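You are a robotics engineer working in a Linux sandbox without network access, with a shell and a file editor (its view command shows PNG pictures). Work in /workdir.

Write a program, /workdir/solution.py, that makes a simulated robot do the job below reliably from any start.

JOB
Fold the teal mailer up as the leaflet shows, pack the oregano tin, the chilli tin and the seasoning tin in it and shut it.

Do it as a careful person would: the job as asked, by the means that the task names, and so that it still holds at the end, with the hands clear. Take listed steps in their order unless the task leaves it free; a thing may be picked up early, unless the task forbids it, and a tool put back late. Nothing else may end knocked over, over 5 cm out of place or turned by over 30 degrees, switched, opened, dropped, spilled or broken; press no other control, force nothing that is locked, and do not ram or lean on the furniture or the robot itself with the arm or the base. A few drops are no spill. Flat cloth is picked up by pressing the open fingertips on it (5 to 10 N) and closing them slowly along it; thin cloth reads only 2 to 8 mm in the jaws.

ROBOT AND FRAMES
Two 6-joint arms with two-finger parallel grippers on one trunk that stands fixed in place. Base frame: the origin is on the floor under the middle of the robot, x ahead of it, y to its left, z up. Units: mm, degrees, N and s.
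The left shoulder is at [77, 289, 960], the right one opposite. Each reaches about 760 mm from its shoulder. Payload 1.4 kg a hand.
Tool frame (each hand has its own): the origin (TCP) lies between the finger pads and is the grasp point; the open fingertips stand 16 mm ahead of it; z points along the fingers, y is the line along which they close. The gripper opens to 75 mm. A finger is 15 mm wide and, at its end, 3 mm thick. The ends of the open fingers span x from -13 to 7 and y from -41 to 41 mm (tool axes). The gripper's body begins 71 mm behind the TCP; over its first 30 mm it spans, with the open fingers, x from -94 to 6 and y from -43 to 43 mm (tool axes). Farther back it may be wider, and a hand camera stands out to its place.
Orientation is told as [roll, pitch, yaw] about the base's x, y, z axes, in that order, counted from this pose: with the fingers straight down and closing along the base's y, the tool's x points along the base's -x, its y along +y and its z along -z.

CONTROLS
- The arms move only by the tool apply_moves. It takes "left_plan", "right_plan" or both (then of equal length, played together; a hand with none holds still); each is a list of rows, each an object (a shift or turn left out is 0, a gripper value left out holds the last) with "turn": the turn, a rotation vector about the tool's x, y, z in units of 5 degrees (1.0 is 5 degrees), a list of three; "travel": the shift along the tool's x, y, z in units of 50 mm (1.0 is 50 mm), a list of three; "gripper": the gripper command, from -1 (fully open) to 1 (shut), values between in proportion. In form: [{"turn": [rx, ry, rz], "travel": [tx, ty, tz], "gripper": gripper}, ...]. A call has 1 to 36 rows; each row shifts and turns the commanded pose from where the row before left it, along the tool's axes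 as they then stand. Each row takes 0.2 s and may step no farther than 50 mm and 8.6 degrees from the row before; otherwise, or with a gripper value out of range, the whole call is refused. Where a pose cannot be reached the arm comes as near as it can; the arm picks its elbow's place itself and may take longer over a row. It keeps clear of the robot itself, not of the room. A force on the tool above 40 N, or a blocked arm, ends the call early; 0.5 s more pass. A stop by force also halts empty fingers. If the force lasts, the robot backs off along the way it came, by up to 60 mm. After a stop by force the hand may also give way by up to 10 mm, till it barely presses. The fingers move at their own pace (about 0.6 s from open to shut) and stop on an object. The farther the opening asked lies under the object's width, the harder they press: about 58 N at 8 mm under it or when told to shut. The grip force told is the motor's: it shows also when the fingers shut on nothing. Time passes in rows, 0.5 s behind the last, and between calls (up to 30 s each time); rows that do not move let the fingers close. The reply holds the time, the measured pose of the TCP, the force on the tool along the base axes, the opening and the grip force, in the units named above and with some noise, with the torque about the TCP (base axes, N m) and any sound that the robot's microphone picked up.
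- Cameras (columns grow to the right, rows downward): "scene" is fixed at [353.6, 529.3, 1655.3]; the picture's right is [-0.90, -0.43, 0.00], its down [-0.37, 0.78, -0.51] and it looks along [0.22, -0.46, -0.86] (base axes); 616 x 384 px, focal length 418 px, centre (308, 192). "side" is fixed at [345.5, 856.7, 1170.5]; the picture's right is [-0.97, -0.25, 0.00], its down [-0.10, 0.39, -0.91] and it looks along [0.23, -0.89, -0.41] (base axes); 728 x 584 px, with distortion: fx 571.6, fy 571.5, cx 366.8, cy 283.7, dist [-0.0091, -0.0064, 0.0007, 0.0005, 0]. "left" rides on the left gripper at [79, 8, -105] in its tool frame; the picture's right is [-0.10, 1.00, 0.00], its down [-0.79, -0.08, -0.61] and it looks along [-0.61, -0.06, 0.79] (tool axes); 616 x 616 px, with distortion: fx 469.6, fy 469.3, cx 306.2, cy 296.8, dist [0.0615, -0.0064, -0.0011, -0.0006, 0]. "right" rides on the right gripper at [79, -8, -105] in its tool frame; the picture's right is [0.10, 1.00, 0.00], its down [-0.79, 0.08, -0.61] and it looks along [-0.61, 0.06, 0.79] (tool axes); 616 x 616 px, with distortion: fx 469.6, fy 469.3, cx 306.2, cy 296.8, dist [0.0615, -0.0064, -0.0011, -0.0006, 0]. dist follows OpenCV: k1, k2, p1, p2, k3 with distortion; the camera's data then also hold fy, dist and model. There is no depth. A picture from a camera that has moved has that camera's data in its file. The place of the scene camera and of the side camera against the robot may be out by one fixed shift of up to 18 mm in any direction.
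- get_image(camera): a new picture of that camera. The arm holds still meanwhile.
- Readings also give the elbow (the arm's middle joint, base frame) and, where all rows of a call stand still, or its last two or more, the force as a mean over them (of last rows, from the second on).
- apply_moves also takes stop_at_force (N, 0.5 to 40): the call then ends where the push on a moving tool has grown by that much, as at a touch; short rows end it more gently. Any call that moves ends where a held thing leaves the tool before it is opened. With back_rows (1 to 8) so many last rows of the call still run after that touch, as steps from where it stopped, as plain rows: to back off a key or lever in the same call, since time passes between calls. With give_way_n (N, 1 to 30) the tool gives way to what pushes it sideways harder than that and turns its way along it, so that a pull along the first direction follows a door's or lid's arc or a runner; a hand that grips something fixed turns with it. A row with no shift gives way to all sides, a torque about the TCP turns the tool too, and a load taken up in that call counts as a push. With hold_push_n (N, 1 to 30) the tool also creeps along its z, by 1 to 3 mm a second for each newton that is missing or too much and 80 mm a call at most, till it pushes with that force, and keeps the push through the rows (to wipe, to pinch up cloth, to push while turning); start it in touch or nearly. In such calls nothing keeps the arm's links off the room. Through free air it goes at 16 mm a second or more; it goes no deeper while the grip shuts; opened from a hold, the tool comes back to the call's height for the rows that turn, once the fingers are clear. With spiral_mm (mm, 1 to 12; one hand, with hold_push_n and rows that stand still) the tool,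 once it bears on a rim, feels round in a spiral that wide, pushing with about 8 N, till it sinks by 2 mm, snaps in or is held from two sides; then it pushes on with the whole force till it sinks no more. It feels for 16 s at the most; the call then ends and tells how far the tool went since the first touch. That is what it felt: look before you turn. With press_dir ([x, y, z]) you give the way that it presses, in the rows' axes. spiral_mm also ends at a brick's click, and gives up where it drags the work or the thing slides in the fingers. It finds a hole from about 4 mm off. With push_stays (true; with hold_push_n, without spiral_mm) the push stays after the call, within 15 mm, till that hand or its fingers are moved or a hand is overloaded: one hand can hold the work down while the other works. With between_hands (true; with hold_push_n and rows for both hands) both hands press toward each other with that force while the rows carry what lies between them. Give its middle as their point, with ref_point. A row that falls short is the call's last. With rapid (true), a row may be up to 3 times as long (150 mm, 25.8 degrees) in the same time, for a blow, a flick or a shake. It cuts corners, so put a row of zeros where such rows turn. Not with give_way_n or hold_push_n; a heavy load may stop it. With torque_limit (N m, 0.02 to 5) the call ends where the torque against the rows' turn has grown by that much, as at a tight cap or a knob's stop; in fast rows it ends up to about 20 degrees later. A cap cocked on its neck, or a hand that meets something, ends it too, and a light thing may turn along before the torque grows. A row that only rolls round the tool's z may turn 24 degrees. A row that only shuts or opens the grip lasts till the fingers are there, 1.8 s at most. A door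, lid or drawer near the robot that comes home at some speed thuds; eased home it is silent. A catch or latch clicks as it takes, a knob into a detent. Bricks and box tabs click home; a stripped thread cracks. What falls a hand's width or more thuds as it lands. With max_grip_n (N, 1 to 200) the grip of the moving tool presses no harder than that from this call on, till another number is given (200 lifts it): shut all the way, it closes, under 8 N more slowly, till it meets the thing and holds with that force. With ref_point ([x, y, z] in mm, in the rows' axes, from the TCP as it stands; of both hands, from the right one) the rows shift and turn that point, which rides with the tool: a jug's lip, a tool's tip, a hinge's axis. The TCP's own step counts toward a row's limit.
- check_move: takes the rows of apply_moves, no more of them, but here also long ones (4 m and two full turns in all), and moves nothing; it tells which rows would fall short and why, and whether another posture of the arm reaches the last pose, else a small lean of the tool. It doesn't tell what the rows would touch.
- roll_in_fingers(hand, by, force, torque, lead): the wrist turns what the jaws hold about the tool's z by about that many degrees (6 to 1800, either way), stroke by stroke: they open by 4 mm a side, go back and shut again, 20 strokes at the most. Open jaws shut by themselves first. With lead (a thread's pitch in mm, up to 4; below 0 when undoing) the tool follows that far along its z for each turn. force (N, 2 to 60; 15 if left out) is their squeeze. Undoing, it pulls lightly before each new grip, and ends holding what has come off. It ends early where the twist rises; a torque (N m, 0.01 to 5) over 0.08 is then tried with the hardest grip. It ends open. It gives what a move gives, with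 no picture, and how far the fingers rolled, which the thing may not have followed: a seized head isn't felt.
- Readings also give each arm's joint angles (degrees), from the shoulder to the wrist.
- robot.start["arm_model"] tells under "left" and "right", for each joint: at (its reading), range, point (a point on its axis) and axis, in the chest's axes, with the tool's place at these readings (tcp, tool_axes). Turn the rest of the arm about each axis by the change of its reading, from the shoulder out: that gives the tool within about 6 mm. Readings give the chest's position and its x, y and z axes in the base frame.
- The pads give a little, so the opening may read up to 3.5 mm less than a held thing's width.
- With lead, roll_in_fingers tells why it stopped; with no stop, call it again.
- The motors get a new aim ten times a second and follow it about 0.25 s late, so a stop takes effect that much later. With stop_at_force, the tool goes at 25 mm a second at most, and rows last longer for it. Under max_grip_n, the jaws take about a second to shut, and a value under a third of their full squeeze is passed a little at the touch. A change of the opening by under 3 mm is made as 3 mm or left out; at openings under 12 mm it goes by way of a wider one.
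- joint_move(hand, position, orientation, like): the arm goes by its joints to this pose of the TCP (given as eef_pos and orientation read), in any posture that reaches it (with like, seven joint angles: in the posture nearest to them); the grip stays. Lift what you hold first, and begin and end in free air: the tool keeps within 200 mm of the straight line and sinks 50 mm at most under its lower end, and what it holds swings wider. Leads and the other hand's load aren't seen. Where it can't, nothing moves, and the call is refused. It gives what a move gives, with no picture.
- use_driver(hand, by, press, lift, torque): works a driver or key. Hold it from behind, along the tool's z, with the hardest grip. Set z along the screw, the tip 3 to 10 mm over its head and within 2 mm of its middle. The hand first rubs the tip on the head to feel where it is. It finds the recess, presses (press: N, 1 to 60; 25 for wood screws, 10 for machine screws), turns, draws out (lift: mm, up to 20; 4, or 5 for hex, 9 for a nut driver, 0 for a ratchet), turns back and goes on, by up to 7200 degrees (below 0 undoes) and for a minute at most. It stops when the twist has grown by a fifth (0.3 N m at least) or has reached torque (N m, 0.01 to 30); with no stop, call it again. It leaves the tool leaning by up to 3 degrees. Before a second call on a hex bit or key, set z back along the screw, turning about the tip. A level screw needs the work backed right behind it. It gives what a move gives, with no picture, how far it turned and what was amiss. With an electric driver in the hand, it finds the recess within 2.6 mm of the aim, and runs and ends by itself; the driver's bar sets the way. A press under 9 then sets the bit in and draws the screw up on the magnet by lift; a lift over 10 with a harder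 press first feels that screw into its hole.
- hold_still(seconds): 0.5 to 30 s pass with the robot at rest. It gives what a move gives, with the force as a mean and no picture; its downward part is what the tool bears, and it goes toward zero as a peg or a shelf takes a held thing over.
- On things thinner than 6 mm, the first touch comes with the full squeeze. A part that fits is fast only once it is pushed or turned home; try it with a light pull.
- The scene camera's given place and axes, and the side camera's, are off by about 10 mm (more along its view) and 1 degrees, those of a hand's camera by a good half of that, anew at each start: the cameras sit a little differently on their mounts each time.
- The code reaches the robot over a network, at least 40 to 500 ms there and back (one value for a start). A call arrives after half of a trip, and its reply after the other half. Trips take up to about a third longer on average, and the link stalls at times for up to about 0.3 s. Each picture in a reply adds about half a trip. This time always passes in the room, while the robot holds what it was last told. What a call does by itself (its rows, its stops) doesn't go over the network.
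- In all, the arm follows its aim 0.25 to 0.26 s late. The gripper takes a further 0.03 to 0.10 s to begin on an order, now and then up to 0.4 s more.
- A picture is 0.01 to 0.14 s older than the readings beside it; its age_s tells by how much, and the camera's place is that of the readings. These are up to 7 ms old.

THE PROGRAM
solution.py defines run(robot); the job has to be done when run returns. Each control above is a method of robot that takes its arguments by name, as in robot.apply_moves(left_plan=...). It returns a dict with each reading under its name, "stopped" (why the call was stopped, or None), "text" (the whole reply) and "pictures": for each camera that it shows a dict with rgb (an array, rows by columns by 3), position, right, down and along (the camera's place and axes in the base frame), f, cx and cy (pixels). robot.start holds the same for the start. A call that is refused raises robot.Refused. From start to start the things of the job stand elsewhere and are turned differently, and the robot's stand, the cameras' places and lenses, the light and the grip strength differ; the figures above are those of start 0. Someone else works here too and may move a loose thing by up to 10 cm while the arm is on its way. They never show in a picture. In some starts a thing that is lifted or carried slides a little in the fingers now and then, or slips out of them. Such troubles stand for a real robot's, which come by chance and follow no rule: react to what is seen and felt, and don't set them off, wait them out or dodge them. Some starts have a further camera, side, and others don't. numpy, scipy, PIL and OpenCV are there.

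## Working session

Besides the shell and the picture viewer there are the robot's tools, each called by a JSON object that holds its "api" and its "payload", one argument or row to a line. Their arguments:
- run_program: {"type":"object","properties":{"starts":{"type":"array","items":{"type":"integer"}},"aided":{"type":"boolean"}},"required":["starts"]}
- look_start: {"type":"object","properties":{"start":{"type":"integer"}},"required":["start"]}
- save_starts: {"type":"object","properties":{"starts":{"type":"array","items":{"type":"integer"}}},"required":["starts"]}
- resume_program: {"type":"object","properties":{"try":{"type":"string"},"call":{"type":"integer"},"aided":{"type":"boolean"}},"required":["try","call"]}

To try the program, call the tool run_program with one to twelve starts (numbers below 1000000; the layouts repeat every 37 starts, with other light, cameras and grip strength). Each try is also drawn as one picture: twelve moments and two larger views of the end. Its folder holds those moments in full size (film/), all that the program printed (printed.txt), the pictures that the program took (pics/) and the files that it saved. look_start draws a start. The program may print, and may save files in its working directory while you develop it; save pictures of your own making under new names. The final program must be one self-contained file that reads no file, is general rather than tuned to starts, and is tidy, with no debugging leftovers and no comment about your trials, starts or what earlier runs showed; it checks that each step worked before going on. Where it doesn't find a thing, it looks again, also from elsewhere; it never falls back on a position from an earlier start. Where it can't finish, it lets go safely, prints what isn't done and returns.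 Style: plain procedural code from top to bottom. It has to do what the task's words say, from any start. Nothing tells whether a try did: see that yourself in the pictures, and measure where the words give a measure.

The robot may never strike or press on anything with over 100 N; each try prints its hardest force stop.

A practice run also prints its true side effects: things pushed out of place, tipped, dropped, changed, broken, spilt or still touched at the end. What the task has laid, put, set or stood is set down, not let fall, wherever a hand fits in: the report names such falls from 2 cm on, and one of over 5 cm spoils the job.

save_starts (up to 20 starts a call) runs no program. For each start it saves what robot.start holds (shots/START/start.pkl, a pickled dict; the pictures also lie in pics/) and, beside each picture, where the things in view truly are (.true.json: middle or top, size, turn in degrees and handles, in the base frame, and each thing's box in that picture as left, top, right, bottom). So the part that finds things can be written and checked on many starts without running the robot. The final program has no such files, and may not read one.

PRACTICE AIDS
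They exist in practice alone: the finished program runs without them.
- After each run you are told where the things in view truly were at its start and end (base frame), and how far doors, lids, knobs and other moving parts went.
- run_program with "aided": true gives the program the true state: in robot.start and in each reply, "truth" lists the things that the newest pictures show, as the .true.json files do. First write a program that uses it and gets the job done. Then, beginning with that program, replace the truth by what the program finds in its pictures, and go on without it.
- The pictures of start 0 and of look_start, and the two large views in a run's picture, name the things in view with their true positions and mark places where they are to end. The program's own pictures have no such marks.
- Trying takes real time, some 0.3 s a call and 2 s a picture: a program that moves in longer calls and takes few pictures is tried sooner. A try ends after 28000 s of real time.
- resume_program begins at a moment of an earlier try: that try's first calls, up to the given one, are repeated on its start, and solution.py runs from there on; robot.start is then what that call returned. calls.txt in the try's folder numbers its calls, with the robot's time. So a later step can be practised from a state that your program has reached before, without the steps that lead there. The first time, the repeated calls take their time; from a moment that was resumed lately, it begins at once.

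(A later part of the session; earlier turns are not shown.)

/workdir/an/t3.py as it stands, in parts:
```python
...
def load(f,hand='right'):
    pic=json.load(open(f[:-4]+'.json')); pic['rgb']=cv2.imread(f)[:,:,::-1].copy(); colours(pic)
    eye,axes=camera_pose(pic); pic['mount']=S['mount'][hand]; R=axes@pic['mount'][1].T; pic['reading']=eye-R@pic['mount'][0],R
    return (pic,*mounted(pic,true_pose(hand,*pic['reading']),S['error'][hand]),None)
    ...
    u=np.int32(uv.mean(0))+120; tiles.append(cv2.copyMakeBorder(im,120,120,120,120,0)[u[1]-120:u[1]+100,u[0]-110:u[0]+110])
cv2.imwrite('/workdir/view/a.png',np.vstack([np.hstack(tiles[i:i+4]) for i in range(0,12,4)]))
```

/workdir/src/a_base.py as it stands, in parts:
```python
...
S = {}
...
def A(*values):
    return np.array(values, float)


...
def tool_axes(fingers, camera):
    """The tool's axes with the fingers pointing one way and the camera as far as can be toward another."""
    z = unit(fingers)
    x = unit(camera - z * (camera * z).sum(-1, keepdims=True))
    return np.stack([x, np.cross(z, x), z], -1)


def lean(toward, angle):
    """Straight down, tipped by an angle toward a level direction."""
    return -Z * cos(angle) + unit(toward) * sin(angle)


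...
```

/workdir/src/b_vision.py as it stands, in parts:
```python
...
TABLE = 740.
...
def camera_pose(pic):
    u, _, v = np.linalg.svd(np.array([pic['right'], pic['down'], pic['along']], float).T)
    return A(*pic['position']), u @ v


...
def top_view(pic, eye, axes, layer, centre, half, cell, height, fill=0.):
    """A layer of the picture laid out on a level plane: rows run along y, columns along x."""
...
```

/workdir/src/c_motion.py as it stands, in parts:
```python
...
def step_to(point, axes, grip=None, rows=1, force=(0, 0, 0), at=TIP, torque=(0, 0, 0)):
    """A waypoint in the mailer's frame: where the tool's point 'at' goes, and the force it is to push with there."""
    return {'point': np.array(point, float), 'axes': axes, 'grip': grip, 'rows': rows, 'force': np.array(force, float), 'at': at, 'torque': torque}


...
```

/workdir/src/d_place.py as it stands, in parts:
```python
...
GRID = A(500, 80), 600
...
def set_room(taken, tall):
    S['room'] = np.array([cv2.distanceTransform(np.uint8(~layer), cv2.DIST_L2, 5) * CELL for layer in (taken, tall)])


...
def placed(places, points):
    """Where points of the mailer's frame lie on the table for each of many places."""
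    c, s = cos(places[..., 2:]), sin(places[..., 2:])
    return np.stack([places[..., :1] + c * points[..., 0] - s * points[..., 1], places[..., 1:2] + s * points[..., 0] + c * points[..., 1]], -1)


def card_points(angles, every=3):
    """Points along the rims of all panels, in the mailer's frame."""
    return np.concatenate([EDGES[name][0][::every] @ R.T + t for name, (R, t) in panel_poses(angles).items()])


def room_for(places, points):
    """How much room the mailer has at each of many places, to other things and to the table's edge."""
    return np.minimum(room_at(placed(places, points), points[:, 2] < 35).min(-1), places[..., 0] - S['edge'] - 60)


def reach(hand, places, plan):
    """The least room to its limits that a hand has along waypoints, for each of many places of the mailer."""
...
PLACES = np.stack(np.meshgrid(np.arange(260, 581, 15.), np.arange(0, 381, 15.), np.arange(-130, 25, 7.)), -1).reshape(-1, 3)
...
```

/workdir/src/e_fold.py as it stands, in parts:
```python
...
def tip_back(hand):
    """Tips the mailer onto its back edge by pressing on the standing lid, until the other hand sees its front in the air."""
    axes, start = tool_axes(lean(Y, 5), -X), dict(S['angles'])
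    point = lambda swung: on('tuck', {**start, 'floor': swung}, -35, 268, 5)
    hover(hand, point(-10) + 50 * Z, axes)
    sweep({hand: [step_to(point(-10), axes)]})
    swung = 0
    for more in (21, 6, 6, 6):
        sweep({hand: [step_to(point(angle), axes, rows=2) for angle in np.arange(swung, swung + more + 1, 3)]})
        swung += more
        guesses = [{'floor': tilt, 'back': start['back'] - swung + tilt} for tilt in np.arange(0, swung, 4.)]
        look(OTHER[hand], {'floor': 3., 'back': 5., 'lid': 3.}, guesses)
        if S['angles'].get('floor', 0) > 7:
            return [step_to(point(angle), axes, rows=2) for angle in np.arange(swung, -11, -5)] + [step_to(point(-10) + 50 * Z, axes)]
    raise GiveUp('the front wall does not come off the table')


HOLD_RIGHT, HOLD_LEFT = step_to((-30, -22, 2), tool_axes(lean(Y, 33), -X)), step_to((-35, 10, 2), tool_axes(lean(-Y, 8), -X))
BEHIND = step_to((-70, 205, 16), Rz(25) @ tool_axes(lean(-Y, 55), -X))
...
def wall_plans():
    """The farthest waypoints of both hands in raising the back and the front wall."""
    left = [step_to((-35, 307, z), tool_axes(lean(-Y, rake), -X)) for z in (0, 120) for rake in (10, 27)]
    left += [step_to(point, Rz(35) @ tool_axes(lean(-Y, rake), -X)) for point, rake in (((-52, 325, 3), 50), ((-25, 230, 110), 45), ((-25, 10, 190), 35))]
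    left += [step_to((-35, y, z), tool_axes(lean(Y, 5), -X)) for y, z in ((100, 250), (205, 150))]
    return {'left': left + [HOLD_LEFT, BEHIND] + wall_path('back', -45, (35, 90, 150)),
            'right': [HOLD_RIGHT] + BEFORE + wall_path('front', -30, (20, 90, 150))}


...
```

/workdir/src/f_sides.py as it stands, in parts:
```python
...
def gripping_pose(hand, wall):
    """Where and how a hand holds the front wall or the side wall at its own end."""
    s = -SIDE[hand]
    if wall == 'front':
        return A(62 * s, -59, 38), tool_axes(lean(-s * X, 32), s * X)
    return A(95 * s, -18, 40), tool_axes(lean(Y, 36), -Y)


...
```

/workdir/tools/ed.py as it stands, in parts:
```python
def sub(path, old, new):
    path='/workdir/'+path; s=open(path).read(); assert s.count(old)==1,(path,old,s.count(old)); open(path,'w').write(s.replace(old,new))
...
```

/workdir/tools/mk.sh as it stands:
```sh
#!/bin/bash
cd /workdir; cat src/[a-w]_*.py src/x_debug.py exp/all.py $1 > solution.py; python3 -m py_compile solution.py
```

```bash
cd /workdir && cat src/h_lid.py src/x_debug.py exp/all.py exp/full.py exp/e31.py tools/mock.py an/f1.py
```

```text
# ---------------------------------------------------------------- the lid

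def wing_step(hand, depth, front, width, force=(0, 0, 0)):
    """Open fingers astride a wing's crease: the front fingertip so far in from the crease and so far in front of the lid."""
    s, tilt = -SIDE[hand], panel_poses(S['angles'])['lid'][0]
    axes = tool_axes(tilt @ A(-s * sin(66), -cos(66), 0), s * X)
    return step_to(on('lid', {}, (87 - depth) * s, 180, CARD / 2 + front), axes, opening(width), 2, tilt @ (A(-s, 0, 1) * force),
                   fingertip(axes, width - 2, tilt[:, 2]) - 5 * X)


def fold_wing(hand, end):
    """Squeezes a bent wing far in and holds it there, so that it springs back to about square."""
    name, rest = 'wing ' + hand[0].upper(), S['angles']['wing ' + hand[0].upper()]

    def plans():
        path = [wing_step(hand, -36 * cos(angle) - 2, 36 * sin(angle), 60, (.5 + (angle - rest) / 22) * A(sin(angle), 0, cos(angle))) for angle in np.linspace(rest, 95, 4)]
        path += [wing_step(hand, depth, 36, width, (force, 0, 0)) for depth, width, force in ((10, 60, 2.7), (19, 58, 3), (27, 54, 3.3), (34, 46, 3.5), (40, 41, 4), (46, 40, 4.5))]
        way_out = [wing_step(hand, depth, width - 10, width) for depth, width in ((30, 44), (24, 60), (16, 72), (-5, 72), (-60, 72))]
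        return [wing_step(hand, -100, 30, 60), wing_step(hand, -36 * cos(rest) - 22, 36 * sin(rest), 60)], path, way_out

    way_in, path, way_out = plans()
    make_way(hand, [way_in + path + way_out])
    press_down(12)
    hover(hand, way_in[0]['point'], way_in[0]['axes'], way_in[0]['grip'], way_in[0]['at'])
    braced(hand, way_in)
    swing(hand, path, 10)
    for angle in (end - 10, end, end):
        tip = tip_now(hand, path[-1]['at'], 4 * SIDE[hand] * X)[0]
        depth = np.clip(87 + SIDE[hand] * (tip - given(tip))[0], 15, 50)
        front = min(depth * sin(angle) / -cos(angle) - 1.45 / cos(angle), 53.5 * sin(angle) + 1.3)
        braced(hand, [{**wing_step(hand, depth, front, front + 1, (4, 0, 0)), 'rows': 3}])
        LOG('   depth %.1f front %.1f' % (depth, front))
    S['reply'] = S['robot'].hold_still(seconds=6)
    show('side')
    braced(hand, way_out)
    S['angles'][name] = 88


def flap_path(hand, name, stages, slant, grip, out=0., load=0.):
    """The way of the fingers that hold a wing or the tuck flap; a stage is the lid's slope and the flap's angle."""
    s, path = -SIDE[hand], []
    for slope, angle in stages:
        angles = {**lid_at(slope), name: angle}
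        axes = panel_poses({**S['angles'], **angles})[name][0] @ tool_axes(A(-s * sin(slant), -cos(slant), 0), s * X)
        point = on(name, angles, *((38 * s, 258) if name == 'tuck' else (108 * s, 184)), CARD / 2) - out * axes[:, 2]
        path.append(step_to(point, axes, grip, 2, -load * min(angle / 30, 1) * inward('lid', angles)))
    return path


def crease_flap(hand, name):
    """Takes a wing or the tuck flap between the fingers and bends it, and leaves the lid about upright."""
    start = S['angles']['back'] + S['angles']['lid'] - 90, S['angles'].get(name, 0)
    bent, drawn, rest = ((-36, 100), (9, 54), (-3, 52)) if name == 'tuck' else ((min(start[0], -12), 100), (-10, 54), (-10, 54))

    def plans(slant):
        way = lambda stages, grip, **more: flap_path(hand, name, stages, slant, grip, **more)
        return (way([start], opening(50), out=55) + way([start], opening(50)),
                way([start, start, *np.linspace(start, bent, 10)], SHUT, load=2 * (name == 'tuck')),
                way([*np.linspace(bent, drawn, 5), drawn, rest], SHUT) + way([rest, rest], opening(40)) + way([rest], None, out=55))

    slants = (28, 44) if name == 'tuck' else (45, 60)
    way_in, path, way_out = plans(slants[make_way(hand, [sum(plans(slant), []) for slant in slants])])
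    press_down(12)
    hover(hand, way_in[0]['point'], way_in[0]['axes'], way_in[0]['grip'])
    braced(hand, way_in + path)
    S['reply'] = S['robot'].hold_still(seconds=3)
    show('side')
    braced(hand, way_out)
    S['angles'].update({**lid_at(rest[0]), name: rest[1]})


def lid_at(slope):
    """The lid's crease when the lid is so far forward of upright."""
    return {'lid': slope + 90 - S['angles']['back']}


def look_lid(hand, free, guesses=({},)):
    """Looks at the box and its lid from above and the hand's own side."""
    guesses = [{**guess, 'lid': S['angles']['lid'] + more} for guess in guesses for more in (-10, 10, 0)]
    inspect(hand, A(0, 30, 90), A(.5 * SIDE[hand], .45, -.75), {'back': 2., 'lid': 8., **free}, guesses)


def square_wing(hand):
    """Bends the wing at the hand's own end until it stands square to the lid."""
    name, end = 'wing ' + hand[0].upper(), 150
    look_lid(hand, {name: 4.})
    for _ in range(6):
        if S['angles'][name] < 35:
            crease_flap(hand, name)
        else:
            fold_wing(hand, end)
            end += 3
        look_lid(hand, {name: 8.}, [{name: angle} for angle in (0, 50, 70, 90)])
        if S['angles'][name] > 84:
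            return
    raise GiveUp('the %s wing does not stay in' % hand)


def bend_tuck():
    for _ in range(3):
        crease_flap('left', 'tuck')
        look_lid('left', {'tuck': 8., 'wing L': 3.}, [{'tuck': angle} for angle in (0, 30, 55)])
        if S['angles']['tuck'] > 42:
            return
    raise GiveUp('the tuck flap does not bend')


def astride(rake):
    """The left hand's axes with its fingers astride the lid's front edge."""
    return Rx(rake) @ tool_axes(lean(X, 20), -X)


def closing_path(stages):
    """The way of the open fingers that bring the lid down, one on the tuck flap and, from 36 degrees on, one on the lid."""
    path = []
    for slope, tuck in stages:
        axes = astride(max(slope + tuck / 2 - 90, -slope / 2))
        width = 72 * cos(tuck / 2) + 4 * sin(tuck / 2) + np.interp(slope, (25, 42), (7, 0))
        force = A(0, np.interp(tuck, (70, 95, 110), (0, 2, 1.5)), -np.interp(slope, (0, 20, 45), (.5, 2, 2.5)))
        path.append(step_to(on('tuck', {**lid_at(slope), 'tuck': tuck}, 15, 272, -.5), axes, opening(width), 3, force, fingertip(axes, width - 2, -Y) + 5 * X))
    return path


def pressing_path(slope, rake, width, spot):
    """The way of the rear finger, at a spot of the lid, while the front finger swings clear and the lid is pressed home."""
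    stages = [(slope, angle, width, 3) for angle in np.linspace(rake, 8, 5)[1:]] + [(slope, 8, wide, 3) for wide in np.linspace(width, 68, 4)[1:]]
    stages += [(angle, 8, 68, force) for angle, force in zip(np.linspace(slope, 92, 6)[1:], (4, 6, 8, 10, 13))]
    return [step_to(on('lid', lid_at(angle), *spot), astride(rake), opening(width), 2, -force * Z, fingertip(astride(rake), width - 2, Y) + 5 * X)
            for angle, rake, width, force in stages]


def lid_slope():
    return S['angles']['back'] + S['angles']['lid'] - 90


def watch_lid(slope, tuck):
    """Reads the lid's slope and the tuck flap's angle, which are expected near these, with the right hand's camera."""
    free = {'lid': 5., 'tuck': 6.}
    guesses = [{}] + [{**lid_at(slope + more), 'tuck': tuck + bent} for more in (-6, 6, 0) for bent in (-10, 0)]
    if not look('right', free, guesses, (6., 2.)):
        inspect('right', A(0, -10, 80), A(-.6, .45, -.65), free, guesses, (6., 2.))
    return lid_slope(), S['angles']['tuck']


def tuck_in():
    """Brings the lid down between open fingers until the tuck flap has entered the box; gives the last waypoint, or None."""
    slope, tuck = lid_slope(), S['angles']['tuck']
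    stages = [(angle, tuck + np.interp(angle - slope, (5, 15, 25, 36), (1, 4, 8, 15))) for angle in np.linspace(slope, max(slope, 36), 6)]
    path = closing_path(stages)
    hover('left', path[0]['point'] + 25 * Z, path[0]['axes'], path[0]['grip'], path[0]['at'])
    swing('left', path, 6)
    S['angles'].update(**lid_at(stages[-1][0]), tuck=stages[-1][1])
    inspect('right', A(0, -10, 80), A(-.6, .45, -.65), {'lid': 8., 'tuck': 8.}, [lid_at(angle) for angle in (20, 28, stages[-1][0])], (8., 3.))
    save_state('m')
    aim = A(lid_slope(), S['angles']['tuck'])
    for goal in [A(50, 115)] * 3 + [A(67, 115)] * 2:
        lack = goal - (lid_slope(), S['angles']['tuck'])
        if lid_slope() < 25 or goal[0] > 60 and lack[1] > 9:
            break
        if lack[0] > 2.5 or lack[1] > 3:
            path = closing_path(np.linspace(aim, aim + lack.clip(0), int(lack.max() / 8) + 2)[1:])
            aim = aim + lack.clip(0)
            sweep({'left': path})
            watch_lid(*np.maximum(goal, goal - lack)); show('side')
    _, y, z = on('tuck', {}, 0, 292)
    LOG('tuck tip %.1f %.1f' % (y, z))
    return path[-1], y > -58 and z < 60


def shut_lid():
    """Brings the lid down with its wings and tuck flap inside the walls, and presses it home."""
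    start = closing_path([(lid_slope(), S['angles']['tuck'])])[0]
    make_way('left', [[{**start, 'point': start['point'] + 25 * Z}] + closing_path([(20, 65), (36, 75), (50, 115), (67, 115)]) + pressing_path(67, 35, 40, (15, 200))])
    drop_wall()
    park('right')
    look_lid('left', {'tuck': 5., 'wing L': 3., 'wing R': 3.})
    for attempt in range(5):
        if lid_slope() < 66:
            w, entered = tuck_in()
            width = 37.5 * (1 - w['grip'])
            turned, shift = panel_poses(S['angles'])['lid']
            spot = (tip_now('left', fingertip(w['axes'], width - 2, Y) + 5 * X, w['force'])[0] - shift) @ turned
            path = pressing_path(lid_slope(), turn_of(w['axes'] @ astride(0).T)[0], width, (*spot[:2], -.5)) if entered else [{**w, 'grip': OPEN}]
            save_state('n')
        else:
            path = pressing_path(lid_slope(), 8, 68, (15, 200, -.5))[6:]
            hover('left', path[0]['point'] + 25 * Z, path[0]['axes'], path[0]['grip'], path[0]['at'])
        sweep({'left': path[:7]}); show('side')
        if len(path) > 7:
            sweep({'left': path[7:]})
        S['reply'] = S['robot'].hold_still(seconds=12); show('side')
        sweep({'left': [{**path[-1], 'force': np.zeros(3), 'point': path[-1]['point'] + height * Z, 'rows': 5} for height in (6, 80)]})
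        park('left')
        inspect('right', A(0, -10, 70), A(-.6, .45, -.65), {'lid': 8., 'tuck': 8.},
                [{**lid_at(slope), 'tuck': tuck} for slope, tuck in ((15, 60), (30, 62), (45, 65), (72, 100), (82, 94), (90, 90))], (8., 3.))
        park('right')
        if lid_slope() > 87:
            return
    raise GiveUp('the lid does not shut')


import pickle, os, json
np.set_printoptions(precision=1, suppress=True, linewidth=220)
_LOG = open('log.txt', 'w')
DBG = {'n': 0, 'T': {}, 'pic': 0}
def LOG(*a): print(*a, file=_LOG, flush=True)
SHORT = {'front wall': 'front', 'back wall': 'back', 'lid': 'lid', 'tuck flap': 'tuck'}
for _w, _c in (('right', 'R'), ('left', 'L')):
    SHORT.update({_w + ' front ear': 'fe' + _c, _w + ' back ear': 'be' + _c, _w + ' outer wall': 'out' + _c, _w + ' wall top': 'top' + _c,
                  _w + ' inner wall': 'in' + _c, _w + ' lid wing': 'w' + _c, _w + ' wing': 'w' + _c})
def truth_line():
    T = DBG['T']; m = T.get('')
    if m is None: return ''
    return 'M%s y%.0f t%.0f ' % (np.int32(m['centre']), m['yaw'], m['tilt']) + ' '.join('%s%s%.0f' % (n, '=' if t['n'] == DBG['n'] else '~', t['now']) for n, t in sorted(T.items()) if 'now' in t and abs(t['now']) > 1.5)
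class Spy:
    def __init__(self, robot):
        self.r = robot; self.start = robot.start; self.Refused = robot.Refused; self.note(robot.start)
    def note(self, r):
        for t in r.get('truth', []):
            n = t['name'].replace('teal mailer', '').strip(); DBG['T'][SHORT.get(n, n)] = dict(t, n=DBG['n'])
    def __getattr__(self, name):
        def call(**k):
            r = getattr(self.r, name)(**k)
            DBG['n'] += 1; self.note(r)
            if name == 'apply_moves':
                for h in HANDS:
                    p, R = S['aim'][h]
                    for row in k.get(h + '_plan', []): p, R = p + R @ A(*row['travel']) * 50, R @ turn(A(*row['turn']) * 5)
                    DBG.setdefault('rec', []).append((DBG['n'], h, h + '_plan' in k, p, R, {a: b for a, b in r.items() if a.startswith(h)}, r['stopped']))
                pickle.dump(DBG['rec'], open('rec.pkl', 'wb'))
            if name == 'apply_moves' and 'place' in S and not DBG.get('quiet'):
                F = mailer_frame()[1]; out = []; old = S['reply']; S['reply'] = r
                for h in HANDS:
                    if h + '_plan' in k: out.append('%s%s F%s w%.0f' % (h[0].upper(), tip_now(h, DBG.get('at', TIP))[0], (F.T @ A(*r[h + '_force'])).round(0), r[h + '_width']))
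                S['reply'] = old
                bad = ' '.join(l for l in r['text'].split('\n') if 'reach' in l or 'stopped' in l or 'sound' in l or 'heard' in l or 'click' in l)
                LOG('#%d t%.0f' % (DBG['n'], r['time']), *out, '|', truth_line(), bad[:200])
            return r
        return call
def overlay(view, fit=None, k=0, text=''):
    pic, eye, axes, _ = view
    im = np.ascontiguousarray(pic['rgb'][:, :, ::-1]).copy()
    place, angles = (fit['place'], fit['angles']) if fit else (S['place'], S['angles'])
    if fit: eye, axes = fit['cameras'][k]
    o, F = mailer_frame(place)
    e = visible_edges(pic, F.T @ (eye - o), F.T @ axes, angles); off, found, hidden = find_edges(pic, e, 3)
    for uv, of, f, hd in zip(e['uv'], off, found, hidden):
        cv2.circle(im, tuple(np.int32(uv * 16)), 22, (0, 255, 0) if f and abs(of) < 1.5 else (255, 128, 0) if hd else (0, 0, 255), -1, cv2.LINE_AA, 4)
    cv2.putText(im, text, (4, im.shape[0] - 8), 0, .55, (0, 0, 0), 3); cv2.putText(im, text, (4, im.shape[0] - 8), 0, .55, (255, 255, 255), 1)
    return im
def save_state(tag):
    pickle.dump({k: v for k, v in S.items() if k not in ('robot', 'reply')}, open('state_%s.pkl' % tag, 'wb')); LOG('STATE', tag, 'call', DBG['n'])
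def load_state(robot, path, n=0):
    DBG['n'] = n; begin(Spy(robot)); S.update(pickle.load(open(path, 'rb')))
    if 'pose' in vars(robot): robot.pose = dict(S['aim']); DBG['follow'] = 1
def show(*cams):
    for c in cams: S['robot'].get_image(camera=c)
    LOG('#%d pic' % DBG['n'], cams, truth_line())
def SEEN(views, fit):
    for k, v in enumerate(views):
        cv2.imwrite('fit_%03d_%d.jpg' % (DBG['n'], k), overlay(v, fit, k, '#%d %d/%d' % (DBG['n'], fit['good'], fit['seen'])))
    o, F = mailer_frame()
    LOG('#%d look %d/%d moved' % (DBG['n'], fit['good'], fit['seen']), np.r_[(F.T @ A(*(fit['place'] - S['place'])[:2], 0))[:2], fit['place'][2] - S['place'][2]], 'sd', fit['place doubt'],
        ' '.join('%s=%.0f(%.1f)' % (n, fit['angles'][n], d) for n, d in fit['doubt'].items()), '|', truth_line())
def regauge():
    shift = np.mean([S['error'][h][18:20] for h in HANDS], 0)
    for h in HANDS: S['error'][h][18:20] -= shift
    S['place'][:2] -= shift
def refind(cams):
    views = [snap(c) for c in cams]
    _, x, y, yaw = match_blank(views, S['place'][:2], 60, S['place'][2] + np.arange(-30, 31, 2), 4.)
    fit = fit_mailer(views, A(x, y, yaw), S['angles']); SEEN(views, fit); S['place'] = fit['place']
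def truth_room(tray, leaflet, edge):
    n = int(2 * GRID[1] / CELL) + 1; free = np.ones((n, n), np.uint8)
    P = lambda xy: np.int32((xy - GRID[0] + GRID[1]) / CELL)
    cv2.fillPoly(free, [P(placed(A(*tray), np.array([[60, 125], [60, -125], [-60, -125], [-60, 125.]])))], 0)
    free[:, P(A(leaflet, 0))[0]:] = 0; free[P(A(0, 560))[1]:] = 0
    set_room(free == 0, CELLS[..., 0] > leaflet); S['edge'] = edge
def overview(hand='left'):
    c = placed(S['place'], A(0, 50)[None])[0]
    out = unit(np.r_[c - shoulder(hand)[:2], 0]); R = tool_axes(lean(out, 25), -out)
    fly(hand, np.r_[c, TABLE + 190], R, SHUT); refind([hand])
def truth_angles():
    names = {'fe': 'front ear ', 'be': 'back ear ', 'out': 'outer ', 'top': 'top ', 'in': 'inner ', 'w': 'wing '}
    for n, t in DBG['T'].items():
        if 'now' in t: S['angles'][n if n in PANELS else names[n[:-1]] + n[-1]] = t['now']
def DRAW(views):
    layers = []
    for own in views.values():
        for pic, eye, axes, _ in own:
            im = top_view(pic, eye, axes, pic['rgb'][..., ::-1], *GRID, CELL, TABLE); ok = top_view(pic, eye, axes, 1 - pic['robot'], *GRID, CELL, TABLE) > .99
            im[~ok] = np.nan; layers.append(im)
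    import warnings; warnings.simplefilter('ignore')
    im = np.nan_to_num(np.nanmedian(layers, 0)); im[S['room'][0] == 0] = im[S['room'][0] == 0] * .6 + A(0, 0, 100); im[S['room'][1] == 0] = im[S['room'][1] == 0] * .6 + A(100, 0, 0)
    im[:, abs(CELLS[0, :, 0] - S['edge']) < 2] = (0, 255, 0); cv2.imwrite('map.png', np.uint8(im[::-1]))
def stages(robot, todo):
    import time, traceback
    for name, step in todo:
        LOG('=====', name); t = time.time()
        try: step()
        except Exception as e:
            LOG('FAILED', name, repr(e)); print('FAILED', name, repr(e), '|', truth_line())
            if not isinstance(e, GiveUp): traceback.print_exc(file=_LOG); _LOG.flush()
            show('scene'); return
        print('%s ok #%d %.0fs' % (name, DBG['n'], time.time() - t)); save_state(name)


def front_grip():
    grip_wall('left', 'front')


def stage_list():
    return [('bearings', get_bearings), ('layout', lambda: lay_out(wall_plans())), ('back', raise_back_wall), ('front', raise_front_wall),
            ('gripF', lambda: grip_wall('left', 'front')), ('sideR', lambda: build_side('right')), ('gripR', lambda: grip_wall('right', 'side')),
            ('sideL', lambda: build_side('left')), ('pack', pack), ('gripL', lambda: (park('right'), look_lid('left', {}), grip_wall('left', 'side'))),
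            ('wingR', lambda: square_wing('right')), ('gripR2', lambda: grip_wall('right', 'side')), ('wingL', lambda: square_wing('left')),
            ('tuck', bend_tuck), ('shut', shut_lid)]


def go_on(robot, folder, done, call, last=None):
    load_state(robot, '/workdir/runs/%s/state_%s.pkl' % (folder, done), call)
    todo = stage_list(); names = [n for n, _ in todo]
    stages(robot, todo[names.index(done) + 1:names.index(last) + 1 if last else None])


def run(robot):
    begin(Spy(robot))
    stages(robot, stage_list())


def run(robot):
    load_state(robot, '/workdir/runs/049_start12/state_a.pkl', 425)
    stages(robot, stage_list()[9:])
"""usage: mock.py START  -- runs solution.py against a kinematic stand-in (no physics) to catch crashes"""
import sys,os,pickle,runpy,copy,numpy as np,cv2
os.makedirs('/tmp/mock',exist_ok=True); os.chdir('/tmp/mock')
G=runpy.run_path('/workdir/solution.py'); G=G['run'].__globals__
s=int(sys.argv[1]); st=pickle.load(open(f'/workdir/shots/{s}/start.pkl','rb')); T=pickle.load(open('/workdir/an/layouts.pkl','rb'))[s]
EDGE=float(sys.argv[2]) if len(sys.argv)>2 else min(340,T['teal mailer']['centre'][0]-125)
from scipy.spatial.transform import Rotation as Rot
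def body(p,R):
    P=p+G['HAND_POINTS']@R.T; return np.maximum(P[:,0]-168,800-P[:,2]).min()/2
class Robot:
    class Refused(Exception): pass
    def __init__(self):
        self.start=st; self.pose={h:G['reading'](h,st) for h in G['HANDS']}; self.t=0; self.w={h:75. for h in self.pose}; self.n=0
        self.mount={h:(R.T@(G['camera_pose'](st['pictures'][h])[0]-p),R.T@G['camera_pose'](st['pictures'][h])[1]) for h,(p,R) in self.pose.items()}
        self.place=np.array([*T['teal mailer']['centre'][:2],T['teal mailer']['yaw']]); self.angles={}; self.tins={n:T[n]['centre'][:2] for n in G['TINS']}
    def reply(self,text=''):
        r={'stopped':None,'text':text,'time':self.t,'pictures':{}}
        for h,(p,R) in self.pose.items():
            r[h+'_eef_pos']=p.tolist(); r[h+'_orientation']=Rot.from_matrix(R@np.diag([-1.,1,-1])).as_euler('xyz',degrees=True).tolist()
            r[h+'_force']=[0,0,0]; r[h+'_width']=self.w[h]; r[h+'_grasp_force']=0
        return r
    def apply_moves(self,left_plan=None,right_plan=None,**k):
        self.n+=1
        for h,plan in (('left',left_plan),('right',right_plan)):
            if not plan: continue
            assert 1<=len(plan)<=36; p,R=self.pose[h]; worst=(99,)
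            for i,row in enumerate(plan):
                t=np.array(row.get('travel',[0,0,0]))*50; v=np.array(row.get('turn',[0,0,0]))*5
                assert np.linalg.norm(t)<=50 and np.linalg.norm(v)<=8.6,(t,v)
                p=p+R@t; R=R@G['turn'](v); worst=min(worst,(round(float(min(G['inverse'](h,p,R)[1],body(p,R))),1),i,G['inverse'](h,p,R)[0].round().tolist(),p.round().tolist()))
                if 'gripper' in row: self.w[h]=(1-row['gripper'])*37.5
            if worst[0]<2: print('call',self.n,h,'margin',worst)
            self.pose[h]=(p,R)
        p,R=G['true_pose']('right',*self.pose['right'])
        for n,c in self.tins.items():
            pad=p+R@G['PAD']
            if getattr(self,'held',None)==n or (np.linalg.norm(pad[:2]-c)<8 and pad[2]<765):
                self.held=n if self.w['right']<50 else None
                if self.held: self.w['right']=45; self.tins[n]=pad[:2]
        self.t+=.2*len(left_plan or right_plan)+.5
        return self.reply()
    def hold_still(self,seconds): self.t+=seconds; return self.reply()
    def get_image(self,camera):
        self.n+=1; pic={k:v for k,v in st['pictures'][camera].items()}
        if camera in self.pose:
            p,R=self.pose[camera]; ax=R@self.mount[camera][1]; pic.update(position=p+R@self.mount[camera][0],right=ax[:,0],down=ax[:,1],along=ax[:,2])
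        eye,ax=G['camera_pose'](pic)
        if camera in self.pose: eye,ax=G['mounted']({'mount':self.mount[camera]},G['true_pose'](camera,p,R),G['S']['error'][camera]) if G['DBG'].get('follow') else (eye,ax)
        im=np.full(pic['rgb'].shape,(215,185,140),np.uint8)
        uv=np.dstack(np.meshgrid(np.arange(0,im.shape[1],4),np.arange(0,im.shape[0],4))); d=G['rays'](pic,uv.reshape(-1,2))@ax.T; P=eye+d*((740-eye[2])/np.minimum(d[:,2:],-1e-3))
        a,b,c=(np.array(T[n]['centre'][:2]) for n in G['TINS']); u=(c-a)/np.linalg.norm(c-a); Q=P[:,:2]-b
        o,F=G['mailer_frame'](self.place); far=max(600,(G['card_points']({})@F.T+o)[:,0].max()+15)
        grey=(P[:,0]<EDGE)|((P[:,0]>far)&(P[:,1]>-20))|((abs(Q@u)<125)&(abs(Q@[u[1],-u[0]])<60))
        im[cv2.resize(np.uint8(grey.reshape(uv.shape[:2])),im.shape[1::-1],interpolation=0)>0]=200
        place,angles=(G['S']['place'],G['S']['angles']) if G['DBG'].get('follow') else (self.place,self.angles)
        o,F=G['mailer_frame'](place)
        for n,(R,t) in G['panel_poses'](angles).items():
            O=np.array(G['PANELS'][n][3],float); O=np.concatenate([np.linspace(a,b,8,endpoint=False) for a,b in zip(O,np.roll(O,-1,0))])
            C=((np.c_[O,np.full(len(O),1.45)]@R.T+t)@F.T+o-eye)@ax; C=C[C[:,2]>20]
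            if len(C)>2: cv2.fillPoly(im,[np.int32(np.clip(G['pixels'](pic,C),-3000,3000)*16)],(70,180,185),cv2.LINE_AA,4)
        for n,col in zip(G['TINS'],((40,160,60),(200,40,45),(240,140,40))):
            c=np.array(self.tins[n]); a=np.linspace(0,6.28,24); O=np.concatenate([np.c_[c[0]+23.5*np.cos(a),c[1]+23.5*np.sin(a),0*a+z] for z in (744,762)]); C=(O-eye)@ax
            if (C[:,2]>20).all() and (abs(C[:,:2])<1.2*C[:,2:]).all(): cv2.fillConvexPoly(im,cv2.convexHull(np.int32(G['pixels'](pic,C))),col)
        pic['rgb']=im; return {'pictures':{camera:pic},'text':'','stopped':None}
import collections; G['DBG']['T']=collections.defaultdict(lambda: {'now':0,'n':0})
import inspect as _i
_look=G['look']; S=G['S']; cnt=collections.Counter()
def look(hand,free={},guesses=({},),slack=(4.,1.5)):
    G['DBG']['follow']=1; st=[f.function for f in _i.stack()[1:5]]; A=S['angles']
    for n in free: A.setdefault(n,0.)
    if 'prise' in st: cnt['p']+=1; A.update({'lid':5*cnt['p']-5.})
    elif 'tip_back' in st: A['floor']=10
    elif 'watch_lid' in st: A.update(guesses[-1])
    elif 'shut_lid' in st and 'tuck_in' not in st and 'look_lid' not in st: A.update(guesses[-1])
    elif 'build_side' in st:
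        k=[n for n in guesses[-1] if n.startswith('outer')]
        if k: A.update(guesses[0] if len(guesses)==5 else guesses[-1])
        if 'back' in guesses[-1]: A['back']=86
    G['snap'](hand); return True
G['look']=look
_push=G['push']
r=Robot(); G['run'](r); print('sim time',r.t,'calls',r.n)
exec(open('/workdir/tools/env.py').read())
S.update(angles={},edge=0); set_room(CELLS[...,0]<0,CELLS[...,0]<0)
def table(plans,xs=range(330,471,20),ys=range(90,271,30),yaws=np.arange(-130,25,5.)):
    for y in ys:
        row=[]
        for x in xs:
            P=np.array([(x,y,w) for w in yaws],float); M=[(h,k,reach(h,P,[w])) for h,pl in plans.items() for k,w in enumerate(pl)]
            A_=np.array([m[2] for m in M]); f=A_.min(0); b=f.argmax(); h,k,_=M[A_[:,b].argmin()]
            row.append('%4.0f@%-4.0f%s%-2d'%(f[b],yaws[b],h[0],k))
        print(y,*row)
if 1:
    print(list(range(330,471,20)))
    pl=wall_plans(); table(pl)
    g=gripping_pose('left','front'); print('grip front'); table({'left':[step_to(*g),step_to(g[0]+60*Z,g[1])]},yaws=np.arange(-15,-4,5.))
```

```bash
cd /workdir && cat tools/env.py tools/ed.py && cat > /tmp/p1.py <<'EOF'
exec(open('/workdir/tools/ed.py').read())
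sub('src/e_fold.py', """    axes, start = tool_axes(lean(Y, 5), -X), dict(S['angles'])
""", """    axes, start = TIPPING, dict(S['angles'])
""")
sub('src/e_fold.py', """HOLD_RIGHT, HOLD_LEFT =""", """TIPPING = tool_axes(lean(A(1, .2, 0), 25), -X)
HOLD_RIGHT, HOLD_LEFT =""")
sub('src/e_fold.py', """for z in (0, 120) for rake in (10, 27)]""", """for z, rake in ((0, 10), (45, 10), (0, 27), (110, 27))]""")
sub('src/e_fold.py', """tool_axes(lean(Y, 5), -X)) for y, z in ((100, 250), (205, 150))]""", """TIPPING) for y, z in ((100, 250), (205, 150))]""")
EOF
python3 /tmp/p1.py && tools/mk.sh exp/full.py && python3 an/f1.py
```

```text
import runpy,os,numpy as np
os.makedirs('/tmp/mock',exist_ok=True); os.chdir('/tmp/mock')
G=runpy.run_path('/workdir/solution.py'); G=G['run'].__globals__
globals().update(G)
def sub(path, old, new):
    path='/workdir/'+path; s=open(path).read(); assert s.count(old)==1,(path,old,s.count(old)); open(path,'w').write(s.replace(old,new))
def cut(path, start, end, new):
    path='/workdir/'+path; s=open(path).read(); i=s.index(start); j=s.index(end,i) if end else len(s); open(path,'w').write(s[:i]+new+s[j:])
[330, 350, 370, 390, 410, 430, 450, 470]
90   -8@-10 r1     2@-10 r1    12@-10 l3    15@-5  l3    16@0   l10   16@0   l3    19@5   l4    18@5   l3 
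120   -8@-10 r1     2@-10 r1     8@-10 l3    11@-5  l3    15@0   l3    15@5   l10   16@5   l3    14@5   l3 
150   -8@-10 r1     2@-10 r1     8@-5  l10    6@-5  l3    10@0   l3    14@5   l3    12@5   l3     7@5   r0 
180   -8@-10 r1     1@-10 l3     4@-5  l3     6@0   l10    5@0   l3     9@5   l3     6@5   r0    -2@5   r0 
210   -8@-10 r1    -2@-5  l10   -1@-5  l3     2@0   l3     5@5   l10    4@5   l3    -3@5   r0   -11@5   r0 
240   -8@-10 r1    -5@-5  l3    -4@0   l10   -5@5   l10    0@5   l3    -6@5   r0   -13@5   r0   -19@0   l3 
270  -12@-5  l4    -9@0   l10  -10@0   l3    -5@5   l10   -9@5   r0   -20@5   l3   -20@0   l3   -27@0   l3 
grip front
90  -29@-5  l1   -19@-5  l1    -9@-5  l0     1@-5  l0    11@-5  l0    21@-5  l0    31@-5  l0    41@-5  l0 
120  -29@-5  l1   -19@-5  l1    -9@-5  l0     1@-5  l0    11@-5  l0    21@-5  l0    31@-5  l0    41@-5  l0 
150  -29@-5  l1   -19@-5  l1    -9@-5  l0     1@-5  l0    11@-5  l0    21@-5  l0    31@-5  l0    41@-5  l0 
180  -29@-5  l1   -19@-5  l1    -9@-5  l0     1@-5  l0    11@-5  l0    21@-5  l0    31@-5  l0    41@-5  l0 
210  -29@-5  l1   -19@-5  l1    -9@-5  l0     1@-5  l0    11@-5  l0    21@-5  l0    31@-5  l0    41@-5  l0 
240  -29@-5  l1   -19@-5  l1    -9@-5  l0     1@-5  l0    11@-5  l0    21@-5  l0    31@-5  l0    40@-5  l0 
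270  -29@-5  l1   -19@-5  l1    -9@-5  l0     1@-5  l0    11@-5  l0    21@-5  l0    31@-5  l0    37@-5  l0 
```

```bash
cd /workdir && cat > an/f2.py <<'EOF'
exec(open('/workdir/tools/env.py').read())
import pickle
rooms=pickle.load(open('/workdir/an/rooms.pkl','rb')); L=pickle.load(open('/workdir/an/layouts.pkl','rb'))
pl=wall_plans(); g=gripping_pose('left','front')
for s in sorted(rooms):
    edge,taken,tall=rooms[s]; set_room(taken,tall); S.update(angles={},edge=edge)
    M=[('room',0,room_for(PLACES,card_points({},5)))]+[(h,k,reach(h,PLACES,[w])) for h,p in pl.items() for k,w in enumerate(p)]
    A_=np.array([m[2] for m in M]); f=A_.min(0); b=f.argmax(); h,k,_=M[A_[:,b].argmin()]
    m=L[s]['teal mailer']
    print(s,'edge',edge,'at',np.int32(m['centre'][:2]),int(m['yaw']),'best %.0f'%f[b],PLACES[b],h,k,'n>3',(f>3).sum(),'grip %.0f'%reach('left',PLACES[b][None],[step_to(*g)])[0])
EOF
python3 an/f2.py
```

```text
Traceback (most recent call last):
  File "/workdir/an/f2.py", line 4, in <module>
    pl=wall_plans(); g=gripping_pose('left','front')
  File "/workdir/solution.py", line 1185, in wall_plans
    return {'left': left + [HOLD_LEFT, BEHIND] + wall_path('back', -45, (35, 90, 150)),
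                                                 ~~~~~~~~~^^^^^^^^^^^^^^^^^^^^^^^^^^^^
  File "/workdir/solution.py", line 1141, in wall_path
    return [step_to(np.maximum(on(name, {name: angle}, x, sign * reach, -2), (-999, -999, 4)),
                               ~~^^^^^^^^^^^^^^^^^^^^^^^^^^^^^^^^^^^^^^^^^^
  File "/workdir/solution.py", line 1059, in on
    R, t = panel_poses({**S['angles'], **angles})[name]
                          ~^^^^^^^^^^
KeyError: 'angles'
```

```bash
cd /workdir && sed -i "s/^pl=wall_plans()/S['angles']={}; pl=wall_plans()/" an/f2.py && python3 an/f2.py
```

```text
0 edge 242.0 at [430 158] -112 best 18 [395.  15.  -4.] left 10 n>3 68 grip 4
1 edge 182.0 at [365  45] -31 best 18 [470.  45.  10.] right 2 n>3 56 grip 49
2 edge 152.0 at [377 174] -46 best 19 [410.  30.  -4.] left 4 n>3 119 grip 12
3 edge 137.0 at [309 145] -46 best 0 [365.   0. -11.] room 0 n>3 0 grip -13
4 edge 272.0 at [411 109] -91 best 9 [410. 105.   3.] left 10 n>3 24 grip 15
5 edge 207.0 at [403 215] -89 best 11 [395.  90.  -4.] room 0 n>3 11 grip 4
6 edge 242.0 at [449  67] -105 best 19 [410.   0.  -4.] left 4 n>3 131 grip 12
7 edge 242.0 at [470 219] -95 best 0 [365.   0. -11.] room 0 n>3 0 grip -13
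8 edge 242.0 at [437 240] -65 best 18 [440.  90.   3.] room 0 n>3 56 grip 30
9 edge 192.0 at [419 217] -64 best 7 [365.  90. -11.] right 1 n>3 1 grip -13
10 edge 237.0 at [346 259] -97 best 0 [365.   0. -11.] room 0 n>3 0 grip -13
11 edge 232.0 at [380 200] -69 best 18 [395.  60.  -4.] left 10 n>3 45 grip 4
12 edge 242.0 at [379  58] -66 best 19 [440.  60.   3.] left 4 n>3 133 grip 30
13 edge 192.0 at [402 106] -124 best 15 [455. 120.  10.] right 0 n>3 13 grip 42
14 edge 192.0 at [417 237] -113 best 11 [380.  75. -11.] left 3 n>3 14 grip -7
15 edge 227.0 at [436 163] -67 best 11 [380.  75. -11.] left 3 n>3 9 grip -7
16 edge 242.0 at [404 169] -121 best 10 [380.  75.  -4.] left 10 n>3 18 grip -3
17 edge 182.0 at [335 258] -79 best 11 [380.  75. -11.] left 3 n>3 13 grip -7
18 edge 77.0 at [355 300] -74 best 0 [365.   0. -11.] room 0 n>3 0 grip -13
19 edge 187.0 at [375  60] -120 best 16 [455. 105.  10.] left 4 n>3 21 grip 42
20 edge 177.0 at [327 234] -112 best 3 [365.  90.  -4.] left 10 n>3 0 grip -11
21 edge 137.0 at [364 181] -133 best 2 [470. 105.  17.] right 1 n>3 0 grip 54
22 edge 277.0 at [459  67] -123 best 19 [410.   0.  -4.] left 4 n>3 208 grip 12
23 edge 192.0 at [388 127] 172 best 19 [440.  60.   3.] left 4 n>3 112 grip 30
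24 edge 142.0 at [409 164] -90 best 16 [395.  75.  -4.] room 0 n>3 20 grip 4
25 edge 227.0 at [407 233] -32 best 15 [425. 105.   3.] left 4 n>3 29 grip 23
26 edge 137.0 at [325 221] -110 best 0 [365.   0. -11.] room 0 n>3 0 grip -13
27 edge 132.0 at [304  -9] -100 best 18 [395.  60.  -4.] left 10 n>3 40 grip 4
28 edge 212.0 at [436 248] -77 best 5 [410. 105.   3.] room 0 n>3 2 grip 15
29 edge 182.0 at [460 338] -52 best 0 [365.   0. -11.] room 0 n>3 0 grip -13
30 edge -43.0 at [459 200] -61 best 0 [365.   0. -11.] room 0 n>3 0 grip -13
31 edge 147.0 at [333 223] -105 best 17 [395.  75.  -4.] left 3 n>3 49 grip 4
32 edge 312.0 at [476 210] -94 best 11 [395.  90.  -4.] room 0 n>3 9 grip 4
33 edge 227.0 at [398 148] -82 best 19 [440.  60.   3.] left 4 n>3 91 grip 30
34 edge 177.0 at [375 304] -106 best 0 [365.   0. -11.] room 0 n>3 0 grip -13
35 edge 187.0 at [360 177] -49 best 0 [365.   0. -11.] room 0 n>3 0 grip -13
36 edge 232.0 at [449 128] -55 best 18 [395.  45.  -4.] left 10 n>3 59 grip 4
```

```bash
cd /workdir && cat > an/f3.py <<'EOF'
exec(open('/workdir/tools/env.py').read())
import pickle,sys
rooms=pickle.load(open('/workdir/an/rooms.pkl','rb')); L=pickle.load(open('/workdir/an/layouts.pkl','rb'))
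tiles=[]
for s in map(int,sys.argv[1:]):
    st=pickle.load(open(f'/workdir/shots/{s}/start.pkl','rb')); pic=st['pictures']['scene']; eye,axes=camera_pose(pic)
    im=top_view(pic,eye,axes,pic['rgb'][...,::-1],*GRID,2.5,TABLE).astype(np.uint8)
    edge,taken,tall=rooms[s]
    for m,c in ((taken,(0,0,255)),(tall,(255,0,0))):
        cs,_=cv2.findContours(np.uint8(cv2.resize(np.uint8(m),im.shape[:2],interpolation=0)),cv2.RETR_LIST,cv2.CHAIN_APPROX_NONE); cv2.drawContours(im,cs,-1,c,1)
    P=lambda xy:np.int32((xy-GRID[0]+GRID[1])/2.5)
    for p in P(placed(A(395,90,-4),card_points({},2))): cv2.circle(im,tuple(p),1,(0,0,0),-1)
    im=np.ascontiguousarray(im[::-1][40:440,60:440]); cv2.putText(im,str(s),(5,25),0,.8,(0,255,255),2); tiles.append(im)
while len(tiles)%4: tiles.append(tiles[0]*0)
cv2.imwrite('/workdir/view/a.png',np.vstack([np.hstack(tiles[i:i+4]) for i in range(0,len(tiles),4)]))
EOF
python3 an/f3.py 3 7 10 18 26 29 30 34 35 20 21 28
```

```text
(no output)
```

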